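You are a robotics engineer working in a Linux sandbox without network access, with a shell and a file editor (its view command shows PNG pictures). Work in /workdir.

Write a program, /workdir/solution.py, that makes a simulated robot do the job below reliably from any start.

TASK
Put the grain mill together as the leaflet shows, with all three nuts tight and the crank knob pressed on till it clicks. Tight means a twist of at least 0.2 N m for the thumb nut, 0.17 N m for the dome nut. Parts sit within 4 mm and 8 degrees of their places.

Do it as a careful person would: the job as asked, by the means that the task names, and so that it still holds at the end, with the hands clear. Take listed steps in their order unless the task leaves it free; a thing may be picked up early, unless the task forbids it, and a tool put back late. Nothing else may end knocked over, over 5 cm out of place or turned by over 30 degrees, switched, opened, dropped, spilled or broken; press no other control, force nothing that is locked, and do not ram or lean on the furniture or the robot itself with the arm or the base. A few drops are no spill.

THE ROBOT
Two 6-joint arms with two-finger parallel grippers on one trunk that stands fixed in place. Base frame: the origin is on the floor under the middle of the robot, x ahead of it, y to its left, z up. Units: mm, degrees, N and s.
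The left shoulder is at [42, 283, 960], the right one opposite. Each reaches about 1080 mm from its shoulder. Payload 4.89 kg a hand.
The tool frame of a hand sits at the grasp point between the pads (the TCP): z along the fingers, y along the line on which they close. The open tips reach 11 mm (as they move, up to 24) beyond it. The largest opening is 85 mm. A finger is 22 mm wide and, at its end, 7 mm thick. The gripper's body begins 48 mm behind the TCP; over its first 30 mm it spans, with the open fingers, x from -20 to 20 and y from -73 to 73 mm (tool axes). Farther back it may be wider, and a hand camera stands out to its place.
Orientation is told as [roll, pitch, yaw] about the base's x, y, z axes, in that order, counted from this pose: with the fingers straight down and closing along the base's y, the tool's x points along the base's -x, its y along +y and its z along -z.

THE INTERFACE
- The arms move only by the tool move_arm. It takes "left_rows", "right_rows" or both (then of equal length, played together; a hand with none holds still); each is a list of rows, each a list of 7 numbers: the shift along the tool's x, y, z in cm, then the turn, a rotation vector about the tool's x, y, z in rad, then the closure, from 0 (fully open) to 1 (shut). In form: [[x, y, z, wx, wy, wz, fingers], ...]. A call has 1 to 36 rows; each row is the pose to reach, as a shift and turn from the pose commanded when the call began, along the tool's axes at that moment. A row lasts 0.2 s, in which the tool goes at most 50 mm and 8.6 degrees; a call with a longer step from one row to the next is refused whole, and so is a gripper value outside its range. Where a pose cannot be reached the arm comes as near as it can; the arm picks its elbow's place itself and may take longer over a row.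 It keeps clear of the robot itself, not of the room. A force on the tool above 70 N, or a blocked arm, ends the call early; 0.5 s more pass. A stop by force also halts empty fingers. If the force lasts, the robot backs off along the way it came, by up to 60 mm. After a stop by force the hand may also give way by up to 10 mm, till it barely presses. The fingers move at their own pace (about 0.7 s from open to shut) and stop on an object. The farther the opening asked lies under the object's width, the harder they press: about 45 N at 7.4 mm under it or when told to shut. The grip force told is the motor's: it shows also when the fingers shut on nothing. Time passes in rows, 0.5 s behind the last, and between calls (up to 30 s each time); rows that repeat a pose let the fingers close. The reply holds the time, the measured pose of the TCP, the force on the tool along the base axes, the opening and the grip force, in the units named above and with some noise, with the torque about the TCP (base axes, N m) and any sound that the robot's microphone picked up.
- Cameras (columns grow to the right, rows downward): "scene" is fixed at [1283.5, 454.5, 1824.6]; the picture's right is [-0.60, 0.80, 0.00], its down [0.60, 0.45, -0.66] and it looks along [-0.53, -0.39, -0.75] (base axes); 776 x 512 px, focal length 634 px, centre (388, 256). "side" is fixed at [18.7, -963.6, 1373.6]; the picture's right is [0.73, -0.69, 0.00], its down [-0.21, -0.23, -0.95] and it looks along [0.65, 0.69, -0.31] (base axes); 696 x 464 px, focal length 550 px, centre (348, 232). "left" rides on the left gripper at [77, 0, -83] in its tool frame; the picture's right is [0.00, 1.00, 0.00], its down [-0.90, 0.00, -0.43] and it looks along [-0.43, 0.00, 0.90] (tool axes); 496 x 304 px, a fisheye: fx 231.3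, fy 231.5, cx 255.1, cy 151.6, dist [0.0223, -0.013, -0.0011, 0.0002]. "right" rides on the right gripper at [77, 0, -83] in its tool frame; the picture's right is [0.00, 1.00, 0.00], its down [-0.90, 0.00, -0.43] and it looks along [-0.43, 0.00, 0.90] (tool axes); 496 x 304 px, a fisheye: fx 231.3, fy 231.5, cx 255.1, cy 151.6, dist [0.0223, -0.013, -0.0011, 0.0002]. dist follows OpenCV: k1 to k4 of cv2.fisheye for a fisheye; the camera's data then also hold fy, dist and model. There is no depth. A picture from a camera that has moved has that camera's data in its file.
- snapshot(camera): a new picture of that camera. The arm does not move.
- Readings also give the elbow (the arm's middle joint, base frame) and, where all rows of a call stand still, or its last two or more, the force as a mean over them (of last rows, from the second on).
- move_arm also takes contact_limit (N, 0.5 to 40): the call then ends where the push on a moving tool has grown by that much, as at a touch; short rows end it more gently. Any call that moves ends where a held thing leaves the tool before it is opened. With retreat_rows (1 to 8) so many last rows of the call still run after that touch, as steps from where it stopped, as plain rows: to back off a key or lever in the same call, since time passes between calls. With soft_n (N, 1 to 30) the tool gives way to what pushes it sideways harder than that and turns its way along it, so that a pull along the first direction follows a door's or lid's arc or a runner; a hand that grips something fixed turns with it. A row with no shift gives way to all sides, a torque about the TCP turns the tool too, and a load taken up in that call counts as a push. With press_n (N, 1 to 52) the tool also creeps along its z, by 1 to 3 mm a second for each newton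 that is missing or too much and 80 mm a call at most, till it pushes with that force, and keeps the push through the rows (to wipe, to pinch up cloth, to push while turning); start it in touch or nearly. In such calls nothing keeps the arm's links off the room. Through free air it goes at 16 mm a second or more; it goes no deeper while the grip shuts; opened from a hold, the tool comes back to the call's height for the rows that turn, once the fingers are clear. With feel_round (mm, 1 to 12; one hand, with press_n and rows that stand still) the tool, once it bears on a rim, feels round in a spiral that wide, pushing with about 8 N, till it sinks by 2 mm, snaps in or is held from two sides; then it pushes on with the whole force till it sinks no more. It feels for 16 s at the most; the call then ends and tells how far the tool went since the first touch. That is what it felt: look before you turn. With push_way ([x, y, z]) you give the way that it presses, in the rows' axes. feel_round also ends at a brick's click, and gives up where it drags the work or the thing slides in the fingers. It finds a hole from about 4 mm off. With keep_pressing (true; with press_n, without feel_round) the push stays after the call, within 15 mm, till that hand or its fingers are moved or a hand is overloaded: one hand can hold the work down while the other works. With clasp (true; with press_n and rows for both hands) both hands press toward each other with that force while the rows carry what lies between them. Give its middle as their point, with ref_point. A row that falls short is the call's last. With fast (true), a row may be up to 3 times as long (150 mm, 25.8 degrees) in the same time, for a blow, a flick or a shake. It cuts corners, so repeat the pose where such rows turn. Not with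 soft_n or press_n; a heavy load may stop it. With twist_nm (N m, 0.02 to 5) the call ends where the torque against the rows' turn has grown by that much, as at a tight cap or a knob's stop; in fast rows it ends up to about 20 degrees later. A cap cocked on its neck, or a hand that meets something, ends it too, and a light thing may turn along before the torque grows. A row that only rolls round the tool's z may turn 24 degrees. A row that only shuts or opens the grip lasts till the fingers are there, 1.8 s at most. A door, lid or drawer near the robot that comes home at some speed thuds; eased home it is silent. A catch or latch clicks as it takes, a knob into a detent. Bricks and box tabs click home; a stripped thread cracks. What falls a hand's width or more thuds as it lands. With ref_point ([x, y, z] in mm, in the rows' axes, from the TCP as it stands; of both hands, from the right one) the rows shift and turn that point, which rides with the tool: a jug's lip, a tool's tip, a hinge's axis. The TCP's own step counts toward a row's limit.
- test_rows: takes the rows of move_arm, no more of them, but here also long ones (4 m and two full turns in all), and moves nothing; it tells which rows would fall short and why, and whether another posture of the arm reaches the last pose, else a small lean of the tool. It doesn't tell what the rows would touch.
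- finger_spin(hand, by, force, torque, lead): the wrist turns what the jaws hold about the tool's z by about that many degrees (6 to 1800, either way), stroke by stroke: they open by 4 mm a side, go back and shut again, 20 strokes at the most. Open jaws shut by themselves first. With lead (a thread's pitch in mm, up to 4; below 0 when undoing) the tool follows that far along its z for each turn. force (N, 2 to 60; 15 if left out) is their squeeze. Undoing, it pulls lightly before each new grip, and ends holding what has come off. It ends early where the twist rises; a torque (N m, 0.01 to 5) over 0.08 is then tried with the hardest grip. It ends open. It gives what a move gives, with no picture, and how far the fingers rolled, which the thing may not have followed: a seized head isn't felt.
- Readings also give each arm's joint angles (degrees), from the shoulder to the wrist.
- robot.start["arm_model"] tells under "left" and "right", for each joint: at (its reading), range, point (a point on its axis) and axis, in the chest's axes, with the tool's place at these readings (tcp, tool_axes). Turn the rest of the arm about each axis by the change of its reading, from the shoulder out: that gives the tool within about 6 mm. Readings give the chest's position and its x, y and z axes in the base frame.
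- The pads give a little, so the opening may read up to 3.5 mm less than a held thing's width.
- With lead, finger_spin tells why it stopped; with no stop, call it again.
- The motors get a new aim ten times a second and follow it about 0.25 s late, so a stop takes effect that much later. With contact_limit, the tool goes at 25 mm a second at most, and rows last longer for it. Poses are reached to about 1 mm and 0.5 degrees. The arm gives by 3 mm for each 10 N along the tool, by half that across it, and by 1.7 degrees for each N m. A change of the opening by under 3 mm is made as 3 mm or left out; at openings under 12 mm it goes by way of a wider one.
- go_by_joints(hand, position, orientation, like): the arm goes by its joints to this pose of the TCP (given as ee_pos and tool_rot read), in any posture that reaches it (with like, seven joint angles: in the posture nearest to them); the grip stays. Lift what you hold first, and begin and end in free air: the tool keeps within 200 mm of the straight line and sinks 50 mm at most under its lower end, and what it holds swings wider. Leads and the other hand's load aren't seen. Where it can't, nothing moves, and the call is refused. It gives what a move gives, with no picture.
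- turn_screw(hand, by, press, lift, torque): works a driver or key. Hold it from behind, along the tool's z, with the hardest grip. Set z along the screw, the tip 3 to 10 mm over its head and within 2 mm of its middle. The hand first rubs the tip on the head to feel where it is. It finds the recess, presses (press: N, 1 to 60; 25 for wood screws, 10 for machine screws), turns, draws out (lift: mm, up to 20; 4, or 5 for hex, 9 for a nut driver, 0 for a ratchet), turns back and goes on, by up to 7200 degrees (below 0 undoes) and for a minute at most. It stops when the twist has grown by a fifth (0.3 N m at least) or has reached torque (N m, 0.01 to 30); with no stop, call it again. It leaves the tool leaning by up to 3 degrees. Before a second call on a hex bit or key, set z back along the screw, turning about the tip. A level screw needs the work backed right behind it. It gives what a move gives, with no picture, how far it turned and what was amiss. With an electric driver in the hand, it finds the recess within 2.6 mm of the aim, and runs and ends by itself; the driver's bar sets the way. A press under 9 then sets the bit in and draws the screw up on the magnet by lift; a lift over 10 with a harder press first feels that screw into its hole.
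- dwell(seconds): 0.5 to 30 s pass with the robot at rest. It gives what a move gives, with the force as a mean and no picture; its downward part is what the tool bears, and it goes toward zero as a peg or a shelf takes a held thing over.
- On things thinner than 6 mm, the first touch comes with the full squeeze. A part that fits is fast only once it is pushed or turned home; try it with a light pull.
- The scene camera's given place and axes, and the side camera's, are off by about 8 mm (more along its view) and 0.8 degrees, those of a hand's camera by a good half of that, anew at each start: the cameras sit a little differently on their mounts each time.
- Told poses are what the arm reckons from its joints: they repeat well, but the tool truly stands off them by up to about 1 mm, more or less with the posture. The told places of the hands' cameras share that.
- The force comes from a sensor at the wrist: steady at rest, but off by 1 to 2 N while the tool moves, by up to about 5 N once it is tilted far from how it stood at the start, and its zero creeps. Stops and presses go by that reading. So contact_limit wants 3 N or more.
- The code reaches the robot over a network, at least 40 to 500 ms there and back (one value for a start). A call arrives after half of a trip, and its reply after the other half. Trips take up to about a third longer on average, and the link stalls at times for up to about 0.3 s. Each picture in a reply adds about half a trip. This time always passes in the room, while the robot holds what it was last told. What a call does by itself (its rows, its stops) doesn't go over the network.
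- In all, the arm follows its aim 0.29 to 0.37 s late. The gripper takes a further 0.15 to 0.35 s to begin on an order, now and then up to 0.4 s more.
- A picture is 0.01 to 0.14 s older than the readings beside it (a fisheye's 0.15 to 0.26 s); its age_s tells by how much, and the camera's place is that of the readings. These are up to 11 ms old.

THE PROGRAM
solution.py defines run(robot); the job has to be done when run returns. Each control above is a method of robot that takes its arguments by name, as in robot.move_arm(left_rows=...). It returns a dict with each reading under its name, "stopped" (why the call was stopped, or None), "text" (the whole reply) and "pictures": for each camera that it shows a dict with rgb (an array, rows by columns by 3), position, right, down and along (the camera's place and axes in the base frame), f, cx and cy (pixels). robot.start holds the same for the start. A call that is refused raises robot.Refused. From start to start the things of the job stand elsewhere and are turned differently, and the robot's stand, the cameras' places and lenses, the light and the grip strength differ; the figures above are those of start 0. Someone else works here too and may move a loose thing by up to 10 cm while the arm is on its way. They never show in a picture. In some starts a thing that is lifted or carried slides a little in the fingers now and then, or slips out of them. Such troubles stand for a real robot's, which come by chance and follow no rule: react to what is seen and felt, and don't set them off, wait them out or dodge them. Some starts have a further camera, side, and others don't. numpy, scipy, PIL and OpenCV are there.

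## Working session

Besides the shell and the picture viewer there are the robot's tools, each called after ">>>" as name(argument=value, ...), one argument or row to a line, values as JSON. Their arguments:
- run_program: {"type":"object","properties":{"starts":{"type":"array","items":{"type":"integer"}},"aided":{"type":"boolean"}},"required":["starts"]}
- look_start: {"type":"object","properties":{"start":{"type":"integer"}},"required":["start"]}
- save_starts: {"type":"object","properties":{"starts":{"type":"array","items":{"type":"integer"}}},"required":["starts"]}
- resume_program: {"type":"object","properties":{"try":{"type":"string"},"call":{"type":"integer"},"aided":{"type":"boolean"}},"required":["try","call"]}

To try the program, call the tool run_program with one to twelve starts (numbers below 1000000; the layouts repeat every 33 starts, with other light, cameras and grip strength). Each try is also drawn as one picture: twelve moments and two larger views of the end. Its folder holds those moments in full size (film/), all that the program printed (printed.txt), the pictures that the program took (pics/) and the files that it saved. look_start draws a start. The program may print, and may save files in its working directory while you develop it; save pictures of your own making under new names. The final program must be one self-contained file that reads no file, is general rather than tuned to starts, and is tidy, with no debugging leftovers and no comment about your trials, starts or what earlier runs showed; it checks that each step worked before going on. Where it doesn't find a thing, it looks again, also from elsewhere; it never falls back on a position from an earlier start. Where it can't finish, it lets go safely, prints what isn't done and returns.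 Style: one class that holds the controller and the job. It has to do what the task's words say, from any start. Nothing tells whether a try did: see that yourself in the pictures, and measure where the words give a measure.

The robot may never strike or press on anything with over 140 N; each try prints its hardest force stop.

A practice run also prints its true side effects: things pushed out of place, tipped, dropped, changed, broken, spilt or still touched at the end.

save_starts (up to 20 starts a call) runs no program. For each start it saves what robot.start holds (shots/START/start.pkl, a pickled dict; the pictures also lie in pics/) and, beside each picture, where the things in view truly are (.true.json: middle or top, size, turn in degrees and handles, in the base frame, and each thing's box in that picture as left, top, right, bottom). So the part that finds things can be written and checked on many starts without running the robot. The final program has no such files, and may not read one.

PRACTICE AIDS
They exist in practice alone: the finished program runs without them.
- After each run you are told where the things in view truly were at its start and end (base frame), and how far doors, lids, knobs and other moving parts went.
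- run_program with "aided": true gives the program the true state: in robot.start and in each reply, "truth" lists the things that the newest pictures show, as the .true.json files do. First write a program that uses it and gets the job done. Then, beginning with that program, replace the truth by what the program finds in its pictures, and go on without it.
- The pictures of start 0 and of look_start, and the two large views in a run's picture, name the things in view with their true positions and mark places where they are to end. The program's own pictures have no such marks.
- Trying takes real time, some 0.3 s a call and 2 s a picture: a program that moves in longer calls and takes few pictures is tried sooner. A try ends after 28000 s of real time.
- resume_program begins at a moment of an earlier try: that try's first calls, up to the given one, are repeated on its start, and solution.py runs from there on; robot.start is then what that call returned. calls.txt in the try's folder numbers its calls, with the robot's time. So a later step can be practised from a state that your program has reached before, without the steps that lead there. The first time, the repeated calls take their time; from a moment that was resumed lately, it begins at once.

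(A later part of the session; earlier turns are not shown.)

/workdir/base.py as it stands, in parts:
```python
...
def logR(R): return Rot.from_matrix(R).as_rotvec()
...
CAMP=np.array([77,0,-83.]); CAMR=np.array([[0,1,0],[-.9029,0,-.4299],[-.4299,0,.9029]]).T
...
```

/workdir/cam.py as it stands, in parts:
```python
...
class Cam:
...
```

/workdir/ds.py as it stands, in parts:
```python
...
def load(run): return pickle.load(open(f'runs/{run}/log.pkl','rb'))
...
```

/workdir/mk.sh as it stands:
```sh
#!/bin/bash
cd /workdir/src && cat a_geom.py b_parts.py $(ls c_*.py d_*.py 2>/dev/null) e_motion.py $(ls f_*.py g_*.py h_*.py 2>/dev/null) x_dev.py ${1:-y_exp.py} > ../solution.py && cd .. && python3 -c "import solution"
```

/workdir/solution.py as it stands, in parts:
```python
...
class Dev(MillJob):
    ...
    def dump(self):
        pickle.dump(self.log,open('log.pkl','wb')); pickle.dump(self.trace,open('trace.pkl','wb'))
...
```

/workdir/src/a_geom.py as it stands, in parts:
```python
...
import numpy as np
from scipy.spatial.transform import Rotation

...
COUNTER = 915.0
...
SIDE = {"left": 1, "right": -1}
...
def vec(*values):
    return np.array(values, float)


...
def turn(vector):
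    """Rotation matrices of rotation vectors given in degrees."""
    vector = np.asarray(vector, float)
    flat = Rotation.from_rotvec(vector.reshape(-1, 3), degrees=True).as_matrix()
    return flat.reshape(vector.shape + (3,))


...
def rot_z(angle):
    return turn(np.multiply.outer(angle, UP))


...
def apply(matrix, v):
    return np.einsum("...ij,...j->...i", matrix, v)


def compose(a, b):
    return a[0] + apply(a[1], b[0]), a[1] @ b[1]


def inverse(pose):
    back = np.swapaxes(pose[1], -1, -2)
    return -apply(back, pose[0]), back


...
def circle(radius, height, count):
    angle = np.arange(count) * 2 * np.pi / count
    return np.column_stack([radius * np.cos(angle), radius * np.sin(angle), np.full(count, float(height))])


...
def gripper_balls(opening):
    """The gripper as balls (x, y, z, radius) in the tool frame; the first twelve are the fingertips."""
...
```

>>> run_program(
  starts=[48,49,50,52,53,54,55,57,58,60,61,62],
  aided=true,
)

```text
start 48: the program ran to its end; ended at 90 s after 52 calls; force stops 0; side effects: none; picture: runs/026_start48/film.png
truly, at the start (base frame, mm): mill body middle [654.0, -135.0, 1013.0], turned -78.0 degrees; bed stone middle [564.0, 408.0, 933.0], turned -147.0 degrees; mill spring middle [772.0, -338.0, 927.0], turned 80.0 degrees; runner stone middle [573.0, 169.0, 934.0], turned -104.0 degrees; mill spindle middle [710.0, 155.0, 1011.0], turned -90.0 degrees; feed cone middle [740.0, -410.0, 934.0], turned 149.0 degrees; stone casing middle [717.0, 244.0, 948.0], turned 163.0 degrees; grain hopper middle [707.0, 419.0, 951.0], turned -122.0 degrees; mill bridge middle [650.0, -263.0, 938.0], turned 0.0 degrees; bronze bushing middle [625.0, -390.0, 932.0], turned -90.0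 degrees; nylon collar middle [760.0, -265.0, 925.0], turned -95.0 degrees; mill crank middle [581.0, -333.0, 944.0], turned -169.0 degrees; flour tray middle [653.0, 28.0, 946.0], turned -91.0 degrees; thumb nut middle [575.0, -385.0, 930.0], turned -90.0 degrees; thumb nut middle [615.0, -441.0, 930.0], turned -164.0 degrees; dome nut middle [675.0, -440.0, 933.0], turned -90.0 degrees
truly, at the end (base frame, mm): mill body middle [654.0, -135.0, 1013.0], turned -78.0 degrees; bed stone middle [564.0, 408.0, 933.0], turned -147.0 degrees; mill spring middle [772.0, -338.0, 927.0], turned 80.0 degrees; runner stone middle [573.0, 169.0, 934.0], turned -104.0 degrees; mill spindle middle [710.0, 155.0, 1011.0], turned -90.0 degrees; feed cone middle [740.0, -410.0, 934.0], turned 149.0 degrees; stone casing middle [717.0, 244.0, 948.0], turned 163.0 degrees; grain hopper middle [707.0, 419.0, 951.0], turned -122.0 degrees; mill bridge middle [650.0, -263.0, 938.0], turned 0.0 degrees; bronze bushing middle [625.0, -390.0, 932.0], turned -90.0 degrees; nylon collar middle [760.0, -265.0, 925.0], turned -95.0 degrees; mill crank middle [581.0, -333.0, 944.0], turned -169.0 degrees; flour tray middle [653.0, 28.0, 946.0], turned -91.0 degrees; thumb nut middle [575.0, -385.0, 930.0], turned -90.0 degrees; thumb nut middle [615.0, -441.0, 930.0], turned -164.0 degrees; dome nut middle [675.0, -440.0, 933.0], turned -90.0 degrees

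start 49: the program ran to its end; ended at 80 s after 52 calls; force stops 0; side effects: none; picture: runs/026_start49/film.png
truly, at the start (base frame, mm): mill body middle [705.0, -26.0, 1013.0], turned -96.0 degrees; bed stone middle [613.0, 314.0, 932.0], turned -148.0 degrees; mill spring middle [724.0, -278.0, 933.0], turned 85.0 degrees; runner stone middle [647.0, 528.0, 934.0], turned 84.0 degrees; mill spindle middle [779.0, 260.0, 1011.0], turned -88.0 degrees; feed cone middle [808.0, -228.0, 931.0], turned -117.0 degrees; stone casing middle [750.0, 380.0, 948.0], turned 91.0 degrees; grain hopper middle [802.0, 552.0, 948.0], turned 95.0 degrees; mill bridge middle [700.0, -163.0, 938.0], turned 0.0 degrees; bronze bushing middle [675.0, -290.0, 932.0], turned -90.0 degrees; nylon collar middle [774.0, -283.0, 933.0], turned -75.0 degrees; mill crank middle [690.0, -220.0, 948.0], turned 0.0 degrees; flour tray middle [723.0, 153.0, 946.0], turned -88.0 degrees; thumb nut middle [591.0, -243.0, 924.0], turned -165.0 degrees; thumb nut middle [625.0, -342.0, 930.0], turned -90.0 degrees; dome nut middle [615.0, -295.0, 933.0], turned 50.0 degrees
truly, at the end (base frame, mm): mill body middle [705.0, -26.0, 1013.0], turned -96.0 degrees; bed stone middle [613.0, 314.0, 932.0], turned -148.0 degrees; mill spring middle [724.0, -278.0, 933.0], turned 85.0 degrees; runner stone middle [647.0, 528.0, 934.0], turned 84.0 degrees; mill spindle middle [779.0, 260.0, 1011.0], turned -88.0 degrees; feed cone middle [808.0, -228.0, 931.0], turned -117.0 degrees; stone casing middle [750.0, 380.0, 948.0], turned 91.0 degrees; grain hopper middle [802.0, 552.0, 948.0], turned 95.0 degrees; mill bridge middle [700.0, -163.0, 938.0], turned 0.0 degrees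; bronze bushing middle [675.0, -290.0, 932.0], turned -90.0 degrees; nylon collar middle [774.0, -283.0, 933.0], turned -75.0 degrees; mill crank middle [690.0, -220.0, 948.0], turned 0.0 degrees; flour tray middle [723.0, 153.0, 946.0], turned -88.0 degrees; thumb nut middle [591.0, -243.0, 924.0], turned -165.0 degrees; thumb nut middle [625.0, -342.0, 930.0], turned -90.0 degrees; dome nut middle [615.0, -295.0, 933.0], turned 50.0 degrees

start 50: the program ran to its end; ended at 82 s after 53 calls; force stops 0; side effects: none; picture: runs/026_start50/film.png
truly, at the start (base frame, mm): mill body middle [630.0, -72.0, 1013.0], turned 85.0 degrees; bed stone middle [557.0, 458.0, 933.0], turned -160.0 degrees; mill spring middle [731.0, -376.0, 933.0], turned -90.0 degrees; runner stone middle [561.0, 221.0, 934.0], turned 117.0 degrees; mill spindle middle [710.0, 205.0, 1011.0], turned -90.0 degrees; feed cone middle [749.0, -289.0, 934.0], turned 79.0 degrees; stone casing middle [695.0, 325.0, 948.0], turned -87.0 degrees; grain hopper middle [732.0, 469.0, 950.0], turned -90.0 degrees; mill bridge middle [657.0, -198.0, 938.0], turned 0.0 degrees; bronze bushing middle [631.0, -325.0, 932.0], turned -90.0 degrees; nylon collar middle [631.0, -375.0, 933.0], turned -90.0 degrees; mill crank middle [647.0, -255.0, 948.0], turned 0.0 degrees; flour tray middle [651.0, 100.0, 946.0], turned -90.0 degrees; thumb nut middle [581.0, -320.0, 930.0], turned -90.0 degrees; thumb nut middle [581.0, -377.0, 930.0], turned -90.0 degrees; dome nut middle [672.0, -370.0, 933.0], turned -75.0 degrees
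truly, at the end (base frame, mm): mill body middle [630.0, -72.0, 1013.0], turned 85.0 degrees; bed stone middle [557.0, 458.0, 933.0], turned -160.0 degrees; mill spring middle [731.0, -376.0, 933.0], turned -90.0 degrees; runner stone middle [561.0, 221.0, 934.0], turned 117.0 degrees; mill spindle middle [710.0, 205.0, 1011.0], turned -90.0 degrees; feed cone middle [749.0, -289.0, 934.0], turned 79.0 degrees; stone casing middle [695.0, 325.0, 948.0], turned -87.0 degrees; grain hopper middle [732.0, 469.0, 950.0], turned -90.0 degrees; mill bridge middle [657.0, -198.0, 938.0], turned 0.0 degrees; bronze bushing middle [631.0, -325.0, 932.0], turned -90.0 degrees; nylon collar middle [631.0, -375.0, 933.0], turned -90.0 degrees; mill crank middle [647.0, -255.0, 948.0], turned 0.0 degrees; flour tray middle [651.0, 100.0, 946.0], turned -90.0 degrees; thumb nut middle [581.0, -320.0, 930.0], turned -90.0 degrees; thumb nut middle [581.0, -377.0, 930.0], turned -90.0 degrees; dome nut middle [672.0, -370.0, 933.0], turned -75.0 degrees

start 52: the program ran to its end; ended at 85 s after 52 calls; force stops 0; side effects: none; picture: runs/026_start52/film.png
truly, at the start (base frame, mm): mill body middle [641.0, -94.0, 1013.0], turned 90.0 degrees; bed stone middle [578.0, 410.0, 933.0], turned 22.0 degrees; mill spring middle [731.0, -369.0, 933.0], turned 27.0 degrees; runner stone middle [578.0, 263.0, 934.0], turned -126.0 degrees; mill spindle middle [710.0, 205.0, 1011.0], turned -90.0 degrees; feed cone middle [740.0, -305.0, 934.0], turned 160.0 degrees; stone casing middle [726.0, 300.0, 948.0], turned 101.0 degrees; grain hopper middle [692.0, 435.0, 951.0], turned -90.0 degrees; mill bridge middle [650.0, -213.0, 938.0], turned 0.0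 degrees; bronze bushing middle [614.0, -311.0, 932.0], turned 70.0 degrees; nylon collar middle [625.0, -390.0, 933.0], turned -90.0 degrees; mill crank middle [640.0, -270.0, 948.0], turned 0.0 degrees; flour tray middle [706.0, 84.0, 946.0], turned -73.0 degrees; thumb nut middle [543.0, -321.0, 927.0], turned -66.0 degrees; thumb nut middle [575.0, -392.0, 930.0], turned -90.0 degrees; dome nut middle [675.0, -390.0, 933.0], turned -90.0 degrees
truly, at the end (base frame, mm): mill body middle [641.0, -94.0, 1013.0], turned 90.0 degrees; bed stone middle [578.0, 410.0, 933.0], turned 22.0 degrees; mill spring middle [731.0, -369.0, 933.0], turned 27.0 degrees; runner stone middle [578.0, 263.0, 934.0], turned -126.0 degrees; mill spindle middle [710.0, 205.0, 1011.0], turned -90.0 degrees; feed cone middle [740.0, -305.0, 934.0], turned 160.0 degrees; stone casing middle [726.0, 300.0, 948.0], turned 101.0 degrees; grain hopper middle [692.0, 435.0, 951.0], turned -90.0 degrees; mill bridge middle [650.0, -213.0, 938.0], turned 0.0 degrees; bronze bushing middle [614.0, -311.0, 932.0], turned 70.0 degrees; nylon collar middle [625.0, -390.0, 933.0], turned -90.0 degrees; mill crank middle [640.0, -270.0, 948.0], turned 0.0 degrees; flour tray middle [706.0, 84.0, 946.0], turned -73.0 degrees; thumb nut middle [543.0, -321.0, 927.0], turned -66.0 degrees; thumb nut middle [575.0, -392.0, 930.0], turned -90.0 degrees; dome nut middle [675.0, -390.0, 933.0], turned -90.0 degrees

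start 53: the program ran to its end; ended at 82 s after 52 calls; force stops 0; side effects: none; picture: runs/026_start53/film.png
truly, at the start (base frame, mm): mill body middle [649.0, 31.0, 1013.0], turned -82.0 degrees; bed stone middle [553.0, 485.0, 933.0], turned 91.0 degrees; mill spring middle [725.0, -290.0, 933.0], turned -90.0 degrees; runner stone middle [526.0, 344.0, 926.0], turned 4.0 degrees; mill spindle middle [707.0, 331.0, 1011.0], turned -91.0 degrees; feed cone middle [725.0, -240.0, 934.0], turned -90.0 degrees; stone casing middle [724.0, 434.0, 948.0], turned 6.0 degrees; grain hopper middle [694.0, 561.0, 951.0], turned -91.0 degrees; mill bridge middle [650.0, -113.0, 938.0], turned 0.0 degrees; bronze bushing middle [742.0, -166.0, 932.0], turned 61.0 degrees; nylon collar middle [625.0, -290.0, 933.0], turned -90.0 degrees; mill crank middle [647.0, -155.0, 948.0], turned 177.0 degrees; flour tray middle [684.0, 229.0, 946.0], turned -119.0 degrees; thumb nut middle [607.0, -208.0, 930.0], turned 143.0 degrees; thumb nut middle [544.0, -277.0, 927.0], turned 77.0 degrees; dome nut middle [551.0, -197.0, 933.0], turned 176.0 degrees
truly, at the end (base frame, mm): mill body middle [649.0, 31.0, 1013.0], turned -82.0 degrees; bed stone middle [553.0, 485.0, 933.0], turned 91.0 degrees; mill spring middle [725.0, -290.0, 933.0], turned -90.0 degrees; runner stone middle [526.0, 344.0, 926.0], turned 4.0 degrees; mill spindle middle [707.0, 331.0, 1011.0], turned -91.0 degrees; feed cone middle [725.0, -240.0, 934.0], turned -90.0 degrees; stone casing middle [724.0, 434.0, 948.0], turned 6.0 degrees; grain hopper middle [694.0, 561.0, 951.0], turned -91.0 degrees; mill bridge middle [650.0, -113.0, 938.0], turned 0.0 degrees;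 bronze bushing middle [742.0, -166.0, 932.0], turned 61.0 degrees; nylon collar middle [625.0, -290.0, 933.0], turned -90.0 degrees; mill crank middle [647.0, -155.0, 948.0], turned 177.0 degrees; flour tray middle [684.0, 229.0, 946.0], turned -119.0 degrees; thumb nut middle [607.0, -208.0, 930.0], turned 143.0 degrees; thumb nut middle [544.0, -277.0, 927.0], turned 77.0 degrees; dome nut middle [551.0, -197.0, 933.0], turned 176.0 degrees

start 54: the program ran to its end; ended at 84 s after 52 calls; force stops 0; side effects: none; picture: runs/026_start54/film.png
truly, at the start (base frame, mm): mill body middle [673.0, -62.0, 1013.0], turned -89.0 degrees; bed stone middle [792.0, 499.0, 931.0], turned 126.0 degrees; mill spring middle [775.0, -390.0, 933.0], turned -90.0 degrees; runner stone middle [609.0, 215.0, 934.0], turned 104.0 degrees; mill spindle middle [760.0, 205.0, 1011.0], turned -90.0 degrees; feed cone middle [808.0, -291.0, 931.0], turned 16.0 degrees; stone casing middle [778.0, 353.0, 948.0], turned -100.0 degrees; grain hopper middle [663.0, 497.0, 951.0], turned -6.0 degrees; mill bridge middle [700.0, -213.0, 938.0], turned 0.0 degrees; bronze bushing middle [675.0, -340.0, 932.0], turned -90.0 degrees; nylon collar middle [824.0, -217.0, 925.0], turned 93.0 degrees; mill crank middle [708.0, -272.0, 948.0], turned 6.0 degrees; flour tray middle [701.0, 100.0, 946.0], turned -90.0 degrees; thumb nut middle [621.0, -381.0, 930.0], turned 125.0 degrees; thumb nut middle [594.0, -183.0, 924.0], turned -176.0 degrees; dome nut middle [615.0, -275.0, 933.0], turned 72.0 degrees
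truly, at the end (base frame, mm): mill body middle [673.0, -62.0, 1013.0], turned -89.0 degrees; bed stone middle [792.0, 499.0, 931.0], turned 126.0 degrees; mill spring middle [775.0, -390.0, 933.0], turned -90.0 degrees; runner stone middle [609.0, 215.0, 934.0], turned 104.0 degrees; mill spindle middle [760.0, 205.0, 1011.0], turned -90.0 degrees; feed cone middle [808.0, -291.0, 931.0], turned 16.0 degrees; stone casing middle [778.0, 353.0, 948.0], turned -100.0 degrees; grain hopper middle [663.0, 497.0, 951.0], turned -6.0 degrees; mill bridge middle [700.0, -213.0, 938.0], turned 0.0 degrees; bronze bushing middle [675.0, -340.0, 932.0], turned -90.0 degrees; nylon collar middle [824.0, -217.0, 925.0], turned 93.0 degrees; mill crank middle [708.0, -272.0, 948.0], turned 6.0 degrees; flour tray middle [701.0, 100.0, 946.0], turned -90.0 degrees; thumb nut middle [621.0, -381.0, 930.0], turned 125.0 degrees; thumb nut middle [594.0, -183.0, 924.0], turned -176.0 degrees; dome nut middle [615.0, -275.0, 933.0], turned 72.0 degrees

start 55: the program ran to its end; ended at 81 s after 52 calls; force stops 0; side effects: none; picture: runs/026_start55/film.png
truly, at the start (base frame, mm): mill body middle [618.0, 54.0, 1013.0], turned -92.0 degrees; bed stone middle [548.0, 580.0, 932.0], turned 139.0 degrees; mill spring middle [725.0, -240.0, 933.0], turned -90.0 degrees; runner stone middle [596.0, 427.0, 934.0], turned 27.0 degrees; mill spindle middle [706.0, 344.0, 1011.0], turned -92.0 degrees; feed cone middle [759.0, -195.0, 931.0], turned 105.0 degrees; stone casing middle [729.0, 423.0, 948.0], turned -97.0 degrees; grain hopper middle [694.0, 574.0, 951.0], turned -92.0 degrees; mill bridge middle [650.0, -63.0, 938.0], turned 0.0 degrees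; bronze bushing middle [540.0, -88.0, 925.0], turned 118.0 degrees; nylon collar middle [632.0, -211.0, 933.0], turned -1.0 degrees; mill crank middle [640.0, -120.0, 948.0], turned 0.0 degrees; flour tray middle [675.0, 232.0, 946.0], turned -81.0 degrees; thumb nut middle [558.0, -190.0, 930.0], turned -79.0 degrees; thumb nut middle [575.0, -242.0, 930.0], turned -90.0 degrees; dome nut middle [675.0, -240.0, 933.0], turned -90.0 degrees
truly, at the end (base frame, mm): mill body middle [618.0, 54.0, 1013.0], turned -92.0 degrees; bed stone middle [548.0, 580.0, 932.0], turned 139.0 degrees; mill spring middle [725.0, -240.0, 933.0], turned -90.0 degrees; runner stone middle [596.0, 427.0, 934.0], turned 27.0 degrees; mill spindle middle [706.0, 344.0, 1011.0], turned -92.0 degrees; feed cone middle [759.0, -195.0, 931.0], turned 105.0 degrees; stone casing middle [729.0, 423.0, 948.0], turned -97.0 degrees; grain hopper middle [694.0, 574.0, 951.0], turned -92.0 degrees; mill bridge middle [650.0, -63.0, 938.0], turned 0.0 degrees; bronze bushing middle [540.0, -88.0, 925.0], turned 118.0 degrees; nylon collar middle [632.0, -211.0, 933.0], turned -1.0 degrees; mill crank middle [640.0, -120.0, 948.0], turned 0.0 degrees; flour tray middle [675.0, 232.0, 946.0], turned -81.0 degrees; thumb nut middle [558.0, -190.0, 930.0], turned -79.0 degrees; thumb nut middle [575.0, -242.0, 930.0], turned -90.0 degrees; dome nut middle [675.0, -240.0, 933.0], turned -90.0 degrees

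start 57: the program ran to its end; ended at 96 s after 52 calls; force stops 0; side effects: none; picture: runs/026_start57/film.png
truly, at the start (base frame, mm): mill body middle [661.0, -66.0, 1013.0], turned -80.0 degrees; bed stone middle [571.0, 371.0, 933.0], turned 71.0 degrees; mill spring middle [714.0, -383.0, 933.0], turned -91.0 degrees; runner stone middle [595.0, 269.0, 934.0], turned -91.0 degrees; mill spindle middle [713.0, 223.0, 1011.0], turned -91.0 degrees; feed cone middle [680.0, -319.0, 934.0], turned -163.0 degrees; stone casing middle [696.0, 323.0, 948.0], turned -91.0 degrees; grain hopper middle [704.0, 485.0, 951.0], turned 172.0 degrees; mill bridge middle [643.0, -205.0, 938.0], turned -1.0 degrees; bronze bushing middle [653.0, -266.0, 932.0], turned 39.0 degrees; nylon collar middle [586.0, -239.0, 933.0], turned -4.0 degrees; mill crank middle [556.0, -283.0, 941.0], turned -1.0 degrees; flour tray middle [652.0, 119.0, 946.0], turned -91.0 degrees; thumb nut middle [610.0, -367.0, 930.0], turned -73.0 degrees; thumb nut middle [564.0, -382.0, 930.0], turned -91.0 degrees; dome nut middle [664.0, -382.0, 933.0], turned -91.0 degrees
truly, at the end (base frame, mm): mill body middle [661.0, -66.0, 1013.0], turned -80.0 degrees; bed stone middle [571.0, 371.0, 933.0], turned 71.0 degrees; mill spring middle [714.0, -383.0, 933.0], turned -91.0 degrees; runner stone middle [595.0, 269.0, 934.0], turned -91.0 degrees; mill spindle middle [713.0, 223.0, 1011.0], turned -91.0 degrees; feed cone middle [680.0, -319.0, 934.0], turned -163.0 degrees; stone casing middle [696.0, 323.0, 948.0], turned -91.0 degrees; grain hopper middle [704.0, 485.0, 951.0], turned 172.0 degrees; mill bridge middle [643.0, -205.0, 938.0], turned -1.0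 degrees; bronze bushing middle [653.0, -266.0, 932.0], turned 39.0 degrees; nylon collar middle [586.0, -239.0, 933.0], turned -4.0 degrees; mill crank middle [556.0, -283.0, 941.0], turned -1.0 degrees; flour tray middle [652.0, 119.0, 946.0], turned -91.0 degrees; thumb nut middle [610.0, -367.0, 930.0], turned -73.0 degrees; thumb nut middle [564.0, -382.0, 930.0], turned -91.0 degrees; dome nut middle [664.0, -382.0, 933.0], turned -91.0 degrees

start 58: the program ran to its end; ended at 77 s after 52 calls; force stops 0; side effects: none; picture: runs/026_start58/film.png
truly, at the start (base frame, mm): mill body middle [673.0, -24.0, 1013.0], turned -93.0 degrees; bed stone middle [636.0, 492.0, 933.0], turned -92.0 degrees; mill spring middle [779.0, -335.0, 933.0], turned -91.0 degrees; runner stone middle [615.0, 267.0, 934.0], turned -153.0 degrees; mill spindle middle [760.0, 255.0, 1011.0], turned -90.0 degrees; feed cone middle [779.0, -285.0, 934.0], turned -91.0 degrees; stone casing middle [781.0, 349.0, 948.0], turned -83.0 degrees; grain hopper middle [767.0, 479.0, 951.0], turned -171.0 degrees; mill bridge middle [706.0, -157.0, 938.0], turned -1.0 degrees; bronze bushing middle [735.0, -245.0, 932.0], turned 128.0 degrees; nylon collar middle [663.0, -290.0, 933.0], turned -79.0 degrees; mill crank middle [638.0, -218.0, 944.0], turned -174.0 degrees; flour tray middle [718.0, 138.0, 946.0], turned 100.0 degrees; thumb nut middle [597.0, -291.0, 927.0], turned 75.0 degrees; thumb nut middle [629.0, -335.0, 930.0], turned -91.0 degrees; dome nut middle [733.0, -306.0, 933.0], turned -142.0 degrees
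truly, at the end (base frame, mm): mill body middle [673.0, -24.0, 1013.0], turned -93.0 degrees; bed stone middle [636.0, 492.0, 933.0], turned -92.0 degrees; mill spring middle [779.0, -335.0, 933.0], turned -91.0 degrees; runner stone middle [615.0, 267.0, 934.0], turned -153.0 degrees; mill spindle middle [760.0, 255.0, 1011.0], turned -90.0 degrees; feed cone middle [779.0, -285.0, 934.0], turned -91.0 degrees; stone casing middle [781.0, 349.0, 948.0], turned -83.0 degrees; grain hopper middle [767.0, 479.0, 951.0], turned -171.0 degrees; mill bridge middle [706.0, -157.0, 938.0], turned -1.0 degrees; bronze bushing middle [735.0, -245.0, 932.0], turned 128.0 degrees; nylon collar middle [663.0, -290.0, 933.0], turned -79.0 degrees; mill crank middle [638.0, -218.0, 944.0], turned -174.0 degrees; flour tray middle [718.0, 138.0, 946.0], turned 100.0 degrees; thumb nut middle [597.0, -291.0, 927.0], turned 75.0 degrees; thumb nut middle [629.0, -335.0, 930.0], turned -91.0 degrees; dome nut middle [733.0, -306.0, 933.0], turned -142.0 degrees

start 60: the program ran to its end; ended at 80 s after 52 calls; force stops 0; side effects: none; picture: runs/026_start60/film.png
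truly, at the start (base frame, mm): mill body middle [692.0, -74.0, 1013.0], turned -97.0 degrees; bed stone middle [602.0, 450.0, 933.0], turned -155.0 degrees; mill spring middle [629.0, -389.0, 933.0], turned -166.0 degrees; runner stone middle [612.0, 297.0, 934.0], turned -41.0 degrees; mill spindle middle [760.0, 205.0, 1011.0], turned -90.0 degrees; feed cone middle [793.0, -368.0, 934.0], turned 153.0 degrees; stone casing middle [742.0, 305.0, 948.0], turned -90.0 degrees; grain hopper middle [742.0, 435.0, 951.0], turned -90.0 degrees; mill bridge middle [713.0, -205.0, 938.0], turned -2.0 degrees; bronze bushing middle [592.0, -233.0, 925.0], turned 114.0 degrees; nylon collar middle [677.0, -356.0, 933.0], turned -80.0 degrees; mill crank middle [815.0, -274.0, 944.0], turned 165.0 degrees; flour tray middle [648.0, 132.0, 946.0], turned -99.0 degrees; thumb nut middle [642.0, -311.0, 930.0], turned 170.0 degrees; thumb nut middle [732.0, -374.0, 930.0], turned 77.0 degrees; dome nut middle [690.0, -304.0, 933.0], turned 90.0 degrees
truly, at the end (base frame, mm): mill body middle [692.0, -74.0, 1013.0], turned -97.0 degrees; bed stone middle [602.0, 450.0, 933.0], turned -155.0 degrees; mill spring middle [629.0, -389.0, 933.0], turned -166.0 degrees; runner stone middle [612.0, 297.0, 934.0], turned -41.0 degrees; mill spindle middle [760.0, 205.0, 1011.0], turned -90.0 degrees; feed cone middle [793.0, -368.0, 934.0], turned 153.0 degrees; stone casing middle [742.0, 305.0, 948.0], turned -90.0 degrees; grain hopper middle [742.0, 435.0, 951.0], turned -90.0 degrees; mill bridge middle [713.0, -205.0, 938.0], turned -2.0 degrees; bronze bushing middle [592.0, -233.0, 925.0], turned 114.0 degrees; nylon collar middle [677.0, -356.0, 933.0], turned -80.0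 degrees; mill crank middle [815.0, -274.0, 944.0], turned 165.0 degrees; flour tray middle [648.0, 132.0, 946.0], turned -99.0 degrees; thumb nut middle [642.0, -311.0, 930.0], turned 170.0 degrees; thumb nut middle [732.0, -374.0, 930.0], turned 77.0 degrees; dome nut middle [690.0, -304.0, 933.0], turned 90.0 degrees

start 61: the program ran to its end; ended at 74 s after 52 calls; force stops 0; side effects: none; picture: runs/026_start61/film.png
truly, at the start (base frame, mm): mill body middle [776.0, 17.0, 1013.0], turned 170.0 degrees; bed stone middle [707.0, 477.0, 933.0], turned -92.0 degrees; mill spring middle [773.0, -216.0, 933.0], turned -11.0 degrees; runner stone middle [703.0, 357.0, 934.0], turned -92.0 degrees; mill spindle middle [819.0, 307.0, 1011.0], turned -92.0 degrees; feed cone middle [860.0, -206.0, 931.0], turned 6.0 degrees; stone casing middle [819.0, 421.0, 948.0], turned -114.0 degrees; grain hopper middle [723.0, 589.0, 951.0], turned -81.0 degrees; mill bridge middle [750.0, -113.0, 938.0], turned 0.0 degrees; bronze bushing middle [687.0, -243.0, 932.0], turned 101.0 degrees; nylon collar middle [725.0, -290.0, 933.0], turned -90.0 degrees; mill crank middle [740.0, -170.0, 948.0], turned 0.0 degrees; flour tray middle [756.0, 205.0, 946.0], turned -92.0 degrees; thumb nut middle [640.0, -176.0, 925.0], turned 100.0 degrees; thumb nut middle [829.0, -161.0, 930.0], turned 92.0 degrees; dome nut middle [775.0, -290.0, 933.0], turned -90.0 degrees
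truly, at the end (base frame, mm): mill body middle [776.0, 17.0, 1013.0], turned 170.0 degrees; bed stone middle [707.0, 477.0, 933.0], turned -92.0 degrees; mill spring middle [773.0, -216.0, 933.0], turned -11.0 degrees; runner stone middle [703.0, 357.0, 934.0], turned -92.0 degrees; mill spindle middle [819.0, 307.0, 1011.0], turned -92.0 degrees; feed cone middle [860.0, -206.0, 931.0], turned 6.0 degrees; stone casing middle [819.0, 421.0, 948.0], turned -114.0 degrees; grain hopper middle [723.0, 589.0, 951.0], turned -81.0 degrees; mill bridge middle [750.0, -113.0, 938.0], turned 0.0 degrees; bronze bushing middle [687.0, -243.0, 932.0], turned 101.0 degrees; nylon collar middle [725.0, -290.0, 933.0], turned -90.0 degrees; mill crank middle [740.0, -170.0, 948.0], turned 0.0 degrees; flour tray middle [756.0, 205.0, 946.0], turned -92.0 degrees; thumb nut middle [640.0, -176.0, 925.0], turned 100.0 degrees; thumb nut middle [829.0, -161.0, 930.0], turned 92.0 degrees; dome nut middle [775.0, -290.0, 933.0], turned -90.0 degrees

start 62: the program ran to its end; ended at 78 s after 52 calls; force stops 0; side effects: none; picture: runs/026_start62/film.png
truly, at the start (base frame, mm): mill body middle [659.0, -83.0, 1013.0], turned -81.0 degrees; bed stone middle [545.0, 423.0, 933.0], turned 110.0 degrees; mill spring middle [730.0, -293.0, 933.0], turned 13.0 degrees; runner stone middle [583.0, 265.0, 934.0], turned -91.0 degrees; mill spindle middle [700.0, 218.0, 1011.0], turned -91.0 degrees; feed cone middle [725.0, -340.0, 934.0], turned -90.0 degrees; stone casing middle [684.0, 318.0, 948.0], turned -91.0 degrees; grain hopper middle [704.0, 465.0, 951.0], turned -74.0 degrees; mill bridge middle [650.0, -213.0, 938.0], turned 0.0 degrees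; bronze bushing middle [542.0, -292.0, 925.0], turned 33.0 degrees; nylon collar middle [717.0, -387.0, 933.0], turned 11.0 degrees; mill crank middle [640.0, -270.0, 948.0], turned 0.0 degrees; flour tray middle [666.0, 98.0, 946.0], turned -97.0 degrees; thumb nut middle [603.0, -315.0, 930.0], turned 130.0 degrees; thumb nut middle [547.0, -441.0, 928.0], turned 171.0 degrees; dome nut middle [667.0, -385.0, 933.0], turned 69.0 degrees
truly, at the end (base frame, mm): mill body middle [659.0, -83.0, 1013.0], turned -81.0 degrees; bed stone middle [545.0, 423.0, 933.0], turned 110.0 degrees; mill spring middle [730.0, -293.0, 933.0], turned 13.0 degrees; runner stone middle [583.0, 265.0, 934.0], turned -91.0 degrees; mill spindle middle [700.0, 218.0, 1011.0], turned -91.0 degrees; feed cone middle [725.0, -340.0, 934.0], turned -90.0 degrees; stone casing middle [684.0, 318.0, 948.0], turned -91.0 degrees; grain hopper middle [704.0, 465.0, 951.0], turned -74.0 degrees; mill bridge middle [650.0, -213.0, 938.0], turned 0.0 degrees; bronze bushing middle [542.0, -292.0, 925.0], turned 33.0 degrees; nylon collar middle [717.0, -387.0, 933.0], turned 11.0 degrees; mill crank middle [640.0, -270.0, 948.0], turned 0.0 degrees; flour tray middle [666.0, 98.0, 946.0], turned -97.0 degrees; thumb nut middle [603.0, -315.0, 930.0], turned 130.0 degrees; thumb nut middle [583.0, -488.0, 928.0], turned -50.0 degrees; dome nut middle [667.0, -385.0, 933.0], turned 69.0 degrees
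```

```bash
cd /workdir
cat > t.py <<'E'
from ds import *
import glob
for d in sorted(glob.glob('runs/02[456]_*'))[:10]:
    L=load(d[5:]); 
    for n,r in L[:2]:
        p=pic(r); t,R=r['ee']; c=Cam(p)
        print(d[-2:],np.round((c.pos-t)@R,1),np.round((R.T@c.R)[:,2],3),p['f'],p['fy'],p['cx'],p['cy'],p['dist'],p['rgb'].shape, np.round(np.median(p['rgb'][:150].reshape(-1,3),0)))
print({k:v for k,v in p.items() if k!='rgb'})
E
python3 t.py
```

```text
33 [ 77.5  -0.5 -83.9] [-0.43  -0.002  0.903] 231.3 231.5 255.1 151.6 [ 0.0223 -0.013  -0.0011  0.0002] (304, 496, 3) [176. 158. 135.]
33 [ 76.9  -0.1 -82.9] [-0.431 -0.001  0.902] 231.3 231.5 255.1 151.6 [ 0.0223 -0.013  -0.0011  0.0002] (304, 496, 3) [169. 153. 128.]
36 [ 77.5  -0.1 -84.2] [-0.43  -0.001  0.903] 231.3 231.5 255.1 151.6 [ 0.0223 -0.013  -0.0011  0.0002] (304, 496, 3) [111. 100.  91.]
36 [ 77.1  -0.5 -82. ] [-0.43  -0.001  0.903] 231.3 231.5 255.1 151.6 [ 0.0223 -0.013  -0.0011  0.0002] (304, 496, 3) [111.  99.  94.]
45 [ 77.6  -0.4 -84.2] [-0.429  0.     0.903] 231.3 231.5 255.1 151.6 [ 0.0223 -0.013  -0.0011  0.0002] (304, 496, 3) [106.  95.  85.]
45 [ 76.8  -0.3 -82.7] [-0.43   0.002  0.903] 231.3 231.5 255.1 151.6 [ 0.0223 -0.013  -0.0011  0.0002] (304, 496, 3) [113. 103. 100.]
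51 [ 77.1   0.5 -83.8] [-0.43   0.001  0.903] 231.3 231.5 255.1 151.6 [ 0.0223 -0.013  -0.0011  0.0002] (304, 496, 3) [143. 121.  98.]
51 [ 77.    0.2 -82.7] [-0.431  0.002  0.902] 231.3 231.5 255.1 151.6 [ 0.0223 -0.013  -0.0011  0.0002] (304, 496, 3) [159. 137. 115.]
34 [ 76.4  -0.8 -84. ] [-0.43  -0.     0.903] 231.3 231.5 255.1 151.6 [ 0.0223 -0.013  -0.0011  0.0002] (304, 496, 3) [134. 121. 106.]
34 [ 76.5  -0.2 -82.6] [-0.429  0.     0.903] 231.3 231.5 255.1 151.6 [ 0.0223 -0.013  -0.0011  0.0002] (304, 496, 3) [126. 115. 104.]
35 [ 76.4   0.5 -83.6] [-0.43   0.     0.903] 231.3 231.5 255.1 151.6 [ 0.0223 -0.013  -0.0011  0.0002] (304, 496, 3) [119.  93.  86.]
35 [ 76.9   0.2 -82.4] [-0.43  -0.     0.903] 231.3 231.5 255.1 151.6 [ 0.0223 -0.013  -0.0011  0.0002] (304, 496, 3) [120. 109. 103.]
37 [ 77.6   0.1 -84.1] [-0.431 -0.002  0.902] 231.3 231.5 255.1 151.6 [ 0.0223 -0.013  -0.0011  0.0002] (304, 496, 3) [115.  99.  88.]
37 [ 77.1  -0.3 -81.5] [-0.43  -0.002  0.903] 231.3 231.5 255.1 151.6 [ 0.0223 -0.013  -0.0011  0.0002] (304, 496, 3) [116.  96.  80.]
38 [ 77.3  -0.2 -84.1] [-0.43  -0.001  0.903] 231.3 231.5 255.1 151.6 [ 0.0223 -0.013  -0.0011  0.0002] (304, 496, 3) [108.  92.  76.]
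38 [ 74.4  -0.2 -76.6] [-0.43  -0.     0.903] 231.3 231.5 255.1 151.6 [ 0.0223 -0.013  -0.0011  0.0002] (304, 496, 3) [105.  95.  83.]
39 [ 75.9  -0.2 -84.1] [-0.43   0.     0.903] 231.3 231.5 255.1 151.6 [ 0.0223 -0.013  -0.0011  0.0002] (304, 496, 3) [123. 108.  93.]
39 [ 76.6   0.1 -82.9] [-0.431  0.     0.902] 231.3 231.5 255.1 151.6 [ 0.0223 -0.013  -0.0011  0.0002] (304, 496, 3) [117. 109.  96.]
40 [ 76.5  -0.8 -84. ] [-0.431  0.002  0.902] 231.3 231.5 255.1 151.6 [ 0.0223 -0.013  -0.0011  0.0002] (304, 496, 3) [130. 105.  89.]
40 [ 76.8   0.1 -82.7] [-0.431  0.001  0.902] 231.3 231.5 255.1 151.6 [ 0.0223 -0.013  -0.0011  0.0002] (304, 496, 3) [125. 104.  87.]
{'position': array([ 542.8, -330.1, 1247.6]), 'right': array([2.e-04, 1.e+00, 1.e-03]), 'down': array([ 9.025e-01, -7.000e-04,  4.308e-01]), 'along': array([ 4.308e-01,  7.000e-04, -9.025e-01]), 'f': 231.3, 'cx': 255.1, 'cy': 151.6, 'fy': 231.5, 'dist': array([ 0.0223, -0.013 , -0.0011,  0.0002]), 'model': 'fisheye', 'age_s': 0.238}
```

```bash
cd /workdir; cat > t.py <<'E'
from ds import *
import glob
O={'left':[],'right':[]}
for d in sorted(glob.glob('runs/02[456]_*'))[:12]:
    L=load(d[5:]); 
    for k,(n,r) in enumerate(L):
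        p=pic(r); t,R=r['ee']; c=Cam(p); h=list(r['pictures'])[0]
        o=(c.pos-t)@R; O[h].append([k,*o,*(c.pos-t-R@CAMP),*np.degrees(__import__('base').logR(c.R@CAMR.T@R.T))])
for h in O:
    a=np.array(O[h])
    for k in np.unique(a[:,0])[[0,1,2,3,4,5,6,8,10]]: m=a[a[:,0]==k]; print(h,int(k),np.round(np.median(m[:,1:],0),1),np.round(m[:,4:7].std(0),1))
E
python3 t.py; grep -n -i "position" runs/024_start33/pics/002_left.json | head -3; head -c 600 runs/024_start33/calls.txt
```

```text
left 0 [ 77.1  -0.2 -84.   -0.1  -0.2   1.   -0.   -0.   -0. ] [0.5 0.6 0.2]
left 2 [ 76.7  -0.1 -84.   -0.1  -0.5   1.   -0.    0.    0. ] [0.5 0.4 0.2]
left 4 [ 77.   -0.3 -84.1   0.   -0.3   1.1   0.   -0.    0. ] [0.4 0.5 0.2]
left 6 [ 77.   -0.  -84.    0.2  -0.3   1.    0.    0.    0. ] [0.5 0.5 0.2]
left 8 [ 77.2  -0.1 -84.   -0.3  -0.1   1.   -0.   -0.    0. ] [0.5 0.4 0.2]
left 10 [ 76.7  -0.  -83.9  -0.3  -0.4   1.   -0.1   0.    0. ] [0.6 0.5 0.2]
left 12 [ 76.7  -0.  -84.   -0.2  -0.4   1.1  -0.    0.    0. ] [0.5 0.5 0.2]
left 14 [ 76.8  -0.1 -84.   -0.1  -0.4   1.   -0.   -0.    0. ] [0.5 0.4 0.2]
left 16 [ 77.    0.1 -83.9  -0.   -0.4   0.8  -0.    0.    0. ] [0.6 0.5 0.2]
right 1 [ 76.9  -0.1 -82.7   0.1  -0.1  -0.3   0.   -0.    0. ] [0.7 0.2 1.7]
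right 3 [ 76.8  -0.1 -82.6  -0.   -0.3  -0.4  -0.   -0.    0. ] [0.4 0.8 1.7]
right 5 [ 76.8  -0.2 -82.5   0.2  -0.2  -0.5   0.   -0.    0. ] [0.7 0.2 1.6]
right 7 [ 76.9  -0.1 -82.6   0.1   0.1  -0.4   0.   -0.    0. ] [0.5 0.7 1.6]
right 9 [ 76.7  -0.1 -82.5   0.3  -0.1  -0.4   0.   -0.    0. ] [0.8 0.2 1.7]
right 11 [ 76.7  -0.1 -82.6   0.   -0.3  -0.4   0.   -0.    0. ] [0.4 0.8 1.6]
right 18 [ 77.   -0.1 -82.5   0.    0.   -0.6   0.   -0.    0. ] [0.6 0.5 1.6]
right 20 [ 76.9   0.  -82.6   0.    0.1  -0.4   0.    0.    0. ] [1.5 0.5 0.8]
right 22 [ 76.8   0.1 -82.5   0.1  -0.   -0.5   0.   -0.    0. ] [0.6 0.6 1.6]
1:{"position": [562.4, 129.8, 1248.9], "right": [0.0019, 1.0, -0.0019], "down": [0.9027, -0.0009, 0.4302], "along": [0.4302, -0.0026, -0.9027], "f": 231.3, "cx": 255.1, "cy": 151.6, "fy": 231.5, "dist": [0.0223, -0.013, -0.0011, 0.0002], "model": "fisheye", "age_s": 0.237}
1 3.4 s move_arm
2 3.6 s snapshot
3 3.9 s snapshot
4 7.5 s move_arm
5 7.8 s snapshot
6 8.0 s snapshot
7 11.6 s move_arm
8 11.8 s snapshot
9 12.1 s snapshot
10 15.7 s move_arm
11 15.9 s snapshot
12 16.2 s snapshot
13 19.8 s move_arm
14 19.9 s snapshot
15 20.2 s snapshot
16 23.8 s move_arm
17 24.0 s snapshot
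18 24.3 s snapshot
19 28.0 s move_arm
20 31.2 s move_arm
21 31.4 s snapshot
22 34.2 s move_arm
23 34.4 s snapshot
24 37.1 s move_arm
25 37.3 s snapshot
26 40.1 s move_arm
27 40.3 s snapshot
28 44.1 s move_arm
29 44.3 s snapshot
30 47.1 s move_arm
31 47.3 s snapshot
32 50.9 s move_arm
33 55.1
```

```bash
cd /workdir; cat > src/c_see.py <<'E'


# ---------------------------------------------------------------- the hand cameras
# A camera's frame has x to the picture's right, y down and z along its view.

EYE = (vec(77, 0, -83), turn((0, -25.46, 0)) @ rot_z(90))
SIGHT = vec(-0.37, 0, 0.929)
PAD_STRIP = vec(11, 46.7, -26.5)
SURVEY = [{"right": (620, -330, 0), "left": (640, 130, 0)}, {"right": (720, -330, -60), "left": (720, 160, -60)},
          {"right": (770, -210, 0), "left": (780, 330, 0)}, {"right": (690, -190, 60), "left": (690, 360, 60)},
          {"right": (620, -90, 0), "left": (620, 470, 0)}, {"right": (710, -30, -60), "left": (720, 560, -60)}]


def told_eye(picture):
    axes = np.column_stack([picture["right"], picture["down"], picture["along"]])
    return vec(*picture["position"]), Rotation.from_matrix(axes).as_matrix()


def new_view(picture, tool, opening):
    lens = Record(focal=vec(picture["f"], picture["fy"]), centre=vec(picture["cx"], picture["cy"]),
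                  bend=np.append(picture["dist"][::-1], 1))
    return Record(rgb=np.asarray(picture["rgb"], np.float32), lens=lens, tool=tool, opening=opening)


def seen_from(eye, points):
    return (points - eye[0]) @ eye[1]


def to_pixels(lens, eye, points):
    local = seen_from(eye, points)
    aside = np.hypot(local[..., 0], local[..., 1]) + 1e-9
    angle = np.arctan2(aside, local[..., 2])
    bent = np.where(angle < 1.4, angle * np.polyval(lens.bend, angle ** 2), 9)
    return local[..., :2] * (bent / aside)[..., None] * lens.focal + lens.centre


def sample(image, pixels, mode=cv2.INTER_LINEAR):
    """The image's values at a table of pixel places; zero outside it."""
    return cv2.remap(image, pixels.astype(np.float32), None, mode)


def blur(image, sigma):
    return cv2.GaussianBlur(image, (0, 0), sigma)


def clear_of(view, mount, balls, margin=1.0):
    """Marks the pixels that are not covered by these balls of the tool frame."""
    mask = np.zeros(view.rgb.shape[:2], np.uint8)
    mask[2:-2, 2:-2] = 1
    balls = balls[seen_from(mount, balls[:, :3])[:, 2] > 25]
    radii = view.lens.focal[0] * (balls[:, 3] + margin) / np.linalg.norm(balls[:, :3] - mount[0], axis=1)
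    for centre, radius in zip(to_pixels(view.lens, mount, balls[:, :3]), radii):
        cv2.circle(mask, tuple(np.rint(centre).astype(int).tolist()), int(radius + 1), 0, -1)
    return mask


def half_height(profile, peak, step):
    """Where a ridge of the profile has fallen halfway, on one side of its peak."""
    flank = profile[peak::step][:25]
    middle = (flank[0] + flank[8:].min()) / 2
    k = max(int((flank < middle).argmax()), 1)
    return peak + step * (k - (middle - flank[k]) / max(flank[k - 1] - flank[k], 1e-6))


def pad_marks(views, mount):
    """Rays to the bright sides of the open pads, each with the tool axis and value it has to meet."""
    grey = np.median([view.rgb.mean(2) for view in views], 0).astype(np.float32)
    strip = np.zeros((160, 45), np.float32)
    strip[15:, 10:35] = 1
    marks = []
    for side in (-1, 1):
        def place(row, column):
            return np.stack([PAD_STRIP[0] + 0 * row, side * (28 + column / 5), row / 5 - 44], -1)

        flat = sample(grey, to_pixels(views[0].lens, mount, place(*np.mgrid[:340, :200])), cv2.INTER_CUBIC)
        match = cv2.matchTemplate(flat[10:, 10:-10], strip, cv2.TM_CCOEFF_NORMED)
        row, column = np.array(np.unravel_index(match.argmax(), match.shape)) + (25, 32)
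        for at in (row + 25, row + 110):
            profile = flat[at - 15:at + 15].mean(0)
            middle = (half_height(profile, column, 1) + half_height(profile, column, -1)) / 2
            marks.append((seen_from(mount, place(at, middle)), 1, side * PAD_STRIP[1]))
        end = half_height(flat[:, column - 4:column + 5].mean(1), row + 10, -1)
        marks.append((seen_from(mount, place(end, column)), 2, PAD_STRIP[2]))
    return marks


def speckle_pairs(views, mount, level, reach):
    """Spots of the counter found in two views each: both views' numbers and both rays."""
    grid = np.stack([*np.mgrid[480.0:1060, -600:900], np.full((580, 1500), level)], -1)
    eyes, plans, pairs = [compose(view.tool, mount) for view in views], [], []
    for view, eye in zip(views, eyes):
        pixels = to_pixels(view.lens, eye, grid)
        flat = sample(np.sqrt(view.rgb.mean(2)), pixels, cv2.INTER_CUBIC)
        clear = sample(clear_of(view, mount, gripper_balls(view.opening), 3), pixels, cv2.INTER_NEAREST)
        clear[np.linalg.norm((grid - eye[0])[..., :2], axis=-1) > 1.3 * (eye[0][2] - level)] = 0
        plans.append((blur(flat, 1) - blur(flat, 4), cv2.erode(clear, np.ones((29, 29))) > 0))
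    for i, j in zip(*np.triu_indices(len(views), 1)):
        for u, v in np.argwhere((plans[i][1] & plans[j][1])[32:-32:16, 32:-32:16]) * 16 + 32:
            wide = 12 + reach
            match = cv2.matchTemplate(plans[j][0][u - wide:u + wide + 1, v - wide:v + wide + 1],
                                      plans[i][0][u - 12:u + 13, v - 12:v + 13], cv2.TM_CCOEFF_NORMED)
            k, m = np.unravel_index(match.argmax(), match.shape)
            if match[k, m] < 0.75 or min(k, m) == 0 or max(k, m) == 2 * reach:
                continue
            before, after = match[[k - 1, k], [m, m - 1]], match[[k + 1, k], [m, m + 1]]
            bend = 2 * match[k, m] - before - after
            if bend.min() > 0.04:
                shift = np.append(vec(k, m) - reach + (after - before) / 2 / bend, 0)
                pairs.append((i, j, seen_from(eyes[i], grid[u, v]), seen_from(eyes[j], grid[u, v] + shift)))
    return pairs


def calibrate(views):
    """Where the camera truly sits on its hand: its own pads and the counter's speckle have to fit."""
    places, axes = np.array([view.tool[0] for view in views]), np.array([view.tool[1] for view in views])

    def mount_of(guess):
        return compose(EYE, (guess[:3], turn(guess[3:6])))

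    def errors(guess, marks, pairs, spread):
        position, matrix = mount = mount_of(guess)
        rays = [(matrix @ ray, axis, value) for ray, axis, value in marks]
        pads = [5 * ((position + ray * (PAD_STRIP[0] - position[0]) / ray[0])[axis] - value) for ray, axis, value in rays]
        rest = np.append(pads, guess / [3, 3, 6, 0.45, 0.45, 0.45, 1])
        if not pairs:
            return rest
        hits = []
        for index, rays in ((pairs[0], pairs[2]), (pairs[1], pairs[3])):
            origins, matrices = compose((places[index], axes[index]), mount)
            rays = apply(matrices, rays)
            hits.append(origins + rays * ((COUNTER + guess[6] - origins[:, 2]) / rays[:, 2])[:, None])
        gap = (hits[0] - hits[1])[:, :2]
        couple = pairs[0] * len(views) + pairs[1]
        weight = np.minimum(1, 25 / np.bincount(couple)[couple]) / (1 + (gap ** 2).sum(1) / spread ** 2)
        return np.append(rest, gap * np.sqrt(weight)[:, None])

    guess = least_squares(errors, np.zeros(7), args=(pad_marks(views, EYE), None, 0)).x
    marks = pad_marks(views, mount_of(guess))
    for reach, spreads in ((9, (4, 2, 1)), (3, (1,))):
        pairs = [np.array(column) for column in zip(*speckle_pairs(views, mount_of(guess), COUNTER + guess[6], reach))]
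        for spread in spreads:
            guess = least_squares(errors, guess, args=(marks, pairs, spread), max_nfev=15).x
    return mount_of(guess), guess
E
sed -i 's/^from scipy.spatial.transform import Rotation/from scipy.optimize import least_squares\nfrom scipy.spatial.transform import Rotation/' src/a_geom.py
./mk.sh y_data.py
cat > mkviews.py <<'E'
import glob,pickle,time,sys,os
from solution import *
os.makedirs('views',exist_ok=True)
for d in sorted(glob.glob('runs/02[456]_*'))[int(sys.argv[1])::2]:
    L=pickle.load(open(d+'/log.pkl','rb')); out=[]; M={}
    for h in SIDE:
        rs=[(n,r) for n,r in L if h in r['pictures']]
        told=[compose(inverse(r['ee']),told_eye(r['pictures'][h])) for n,r in rs]
        told=(np.median([t[0] for t in told],0),Rotation.from_matrix([t[1] for t in told]).mean().as_matrix())
        vs=[]
        for n,r in rs:
            p=r['pictures'][h]; v=new_view(p,compose(told_eye(p),inverse(told)),r['opening']); v.name=n; v.hand=h; v.truth=r['truth']; vs.append(v)
        t=time.time(); M[h],g=calibrate(vs[:6]); print(d[-2:],h,np.round(g,2),np.round(told[0]-EYE[0],1),round(time.time()-t,1),flush=True)
        for v in vs: v.rgb=v.rgb.astype(np.uint8)
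        out+=vs
    pickle.dump((out,M),open(f'views/{d[-2:]}.pkl','wb'))
E
python3 -c "
from solution import *; print(EYE[1].round(4))"; export OMP_NUM_THREADS=1; python3 mkviews.py 0 > /tmp/a & python3 mkviews.py 1 > /tmp/b; wait; cat /tmp/a | head -16
```

```text
[[ 0.     -0.9029 -0.4299]
 [ 1.      0.      0.    ]
 [ 0.     -0.4299  0.9029]]
33 left [ 4.28  3.06  2.76  0.2  -0.09 -0.22 -1.46] [-0.3 -0.5 -0.8] 3.4
33 right [-0.51 -1.92 -1.74  0.13 -0.07  0.08  0.02] [-0.1 -0.1  0.2] 3.6
45 left [-0.62 -0.41  0.09 -0.19  0.35 -0.    0.27] [-0.2 -0.7 -1.1] 3.5
45 right [-1.79  3.51 -4.25 -0.23  0.19  0.3  -0.61] [-0.1 -0.2  0.4] 3.7
34 left [-2.76 -1.66 -0.49 -0.13  0.45  0.22 -0.38] [-0.7  0.1 -1.1] 3.3
34 right [ 3.38 -0.96 11.12  0.06  0.26 -0.19 -0.67] [-0.2 -0.1  0.4] 3.4
37 left [ 0.04  3.14 -0.3   0.22 -0.07 -0.53 -0.24] [ 0.4 -0.3 -1.1] 3.3
37 right [-2.03 -4.51  6.95 -0.03 -0.11 -0.36 -0.15] [ 0.1 -0.1  0.6] 3.6
39 left [-0.73  1.27  0.95  0.12  0.62  0.22  0.99] [-0.3  0.4 -1. ] 3.3
39 right [-0.72  2.22  0.87 -0.09  0.05 -0.15 -0.2 ] [-0.2  0.2  0.5] 3.5
41 left [ 4.95 -5.65  1.56  0.02  0.11  0.09 -0.75] [-0.5 -0.1 -0.8] 3.3
41 right [ 3.51 -2.52 -5.01 -0.2   0.55 -0.12 -0.55] [-0.3 -0.1  0.3] 3.5
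43 left [ 1.48 -1.4  -5.61 -0.44  0.07  0.04  0.2 ] [ 0.7 -0.3 -1. ] 3.3
43 right [-6.68 -0.36 -2.   -0.48  0.52 -0.03 -0.13] [-0.   0.2  0.5] 3.5
46 left [ 2.86  2.18 -5.29  0.36  0.05  0.27 -0.41] [-0.1 -0.5 -0.7] 3.2
46 right [ 0.86  2.96 -0.32 -0.36  0.28 -0.31  0.45] [-0.1 -0.1  0.3] 3.5
```

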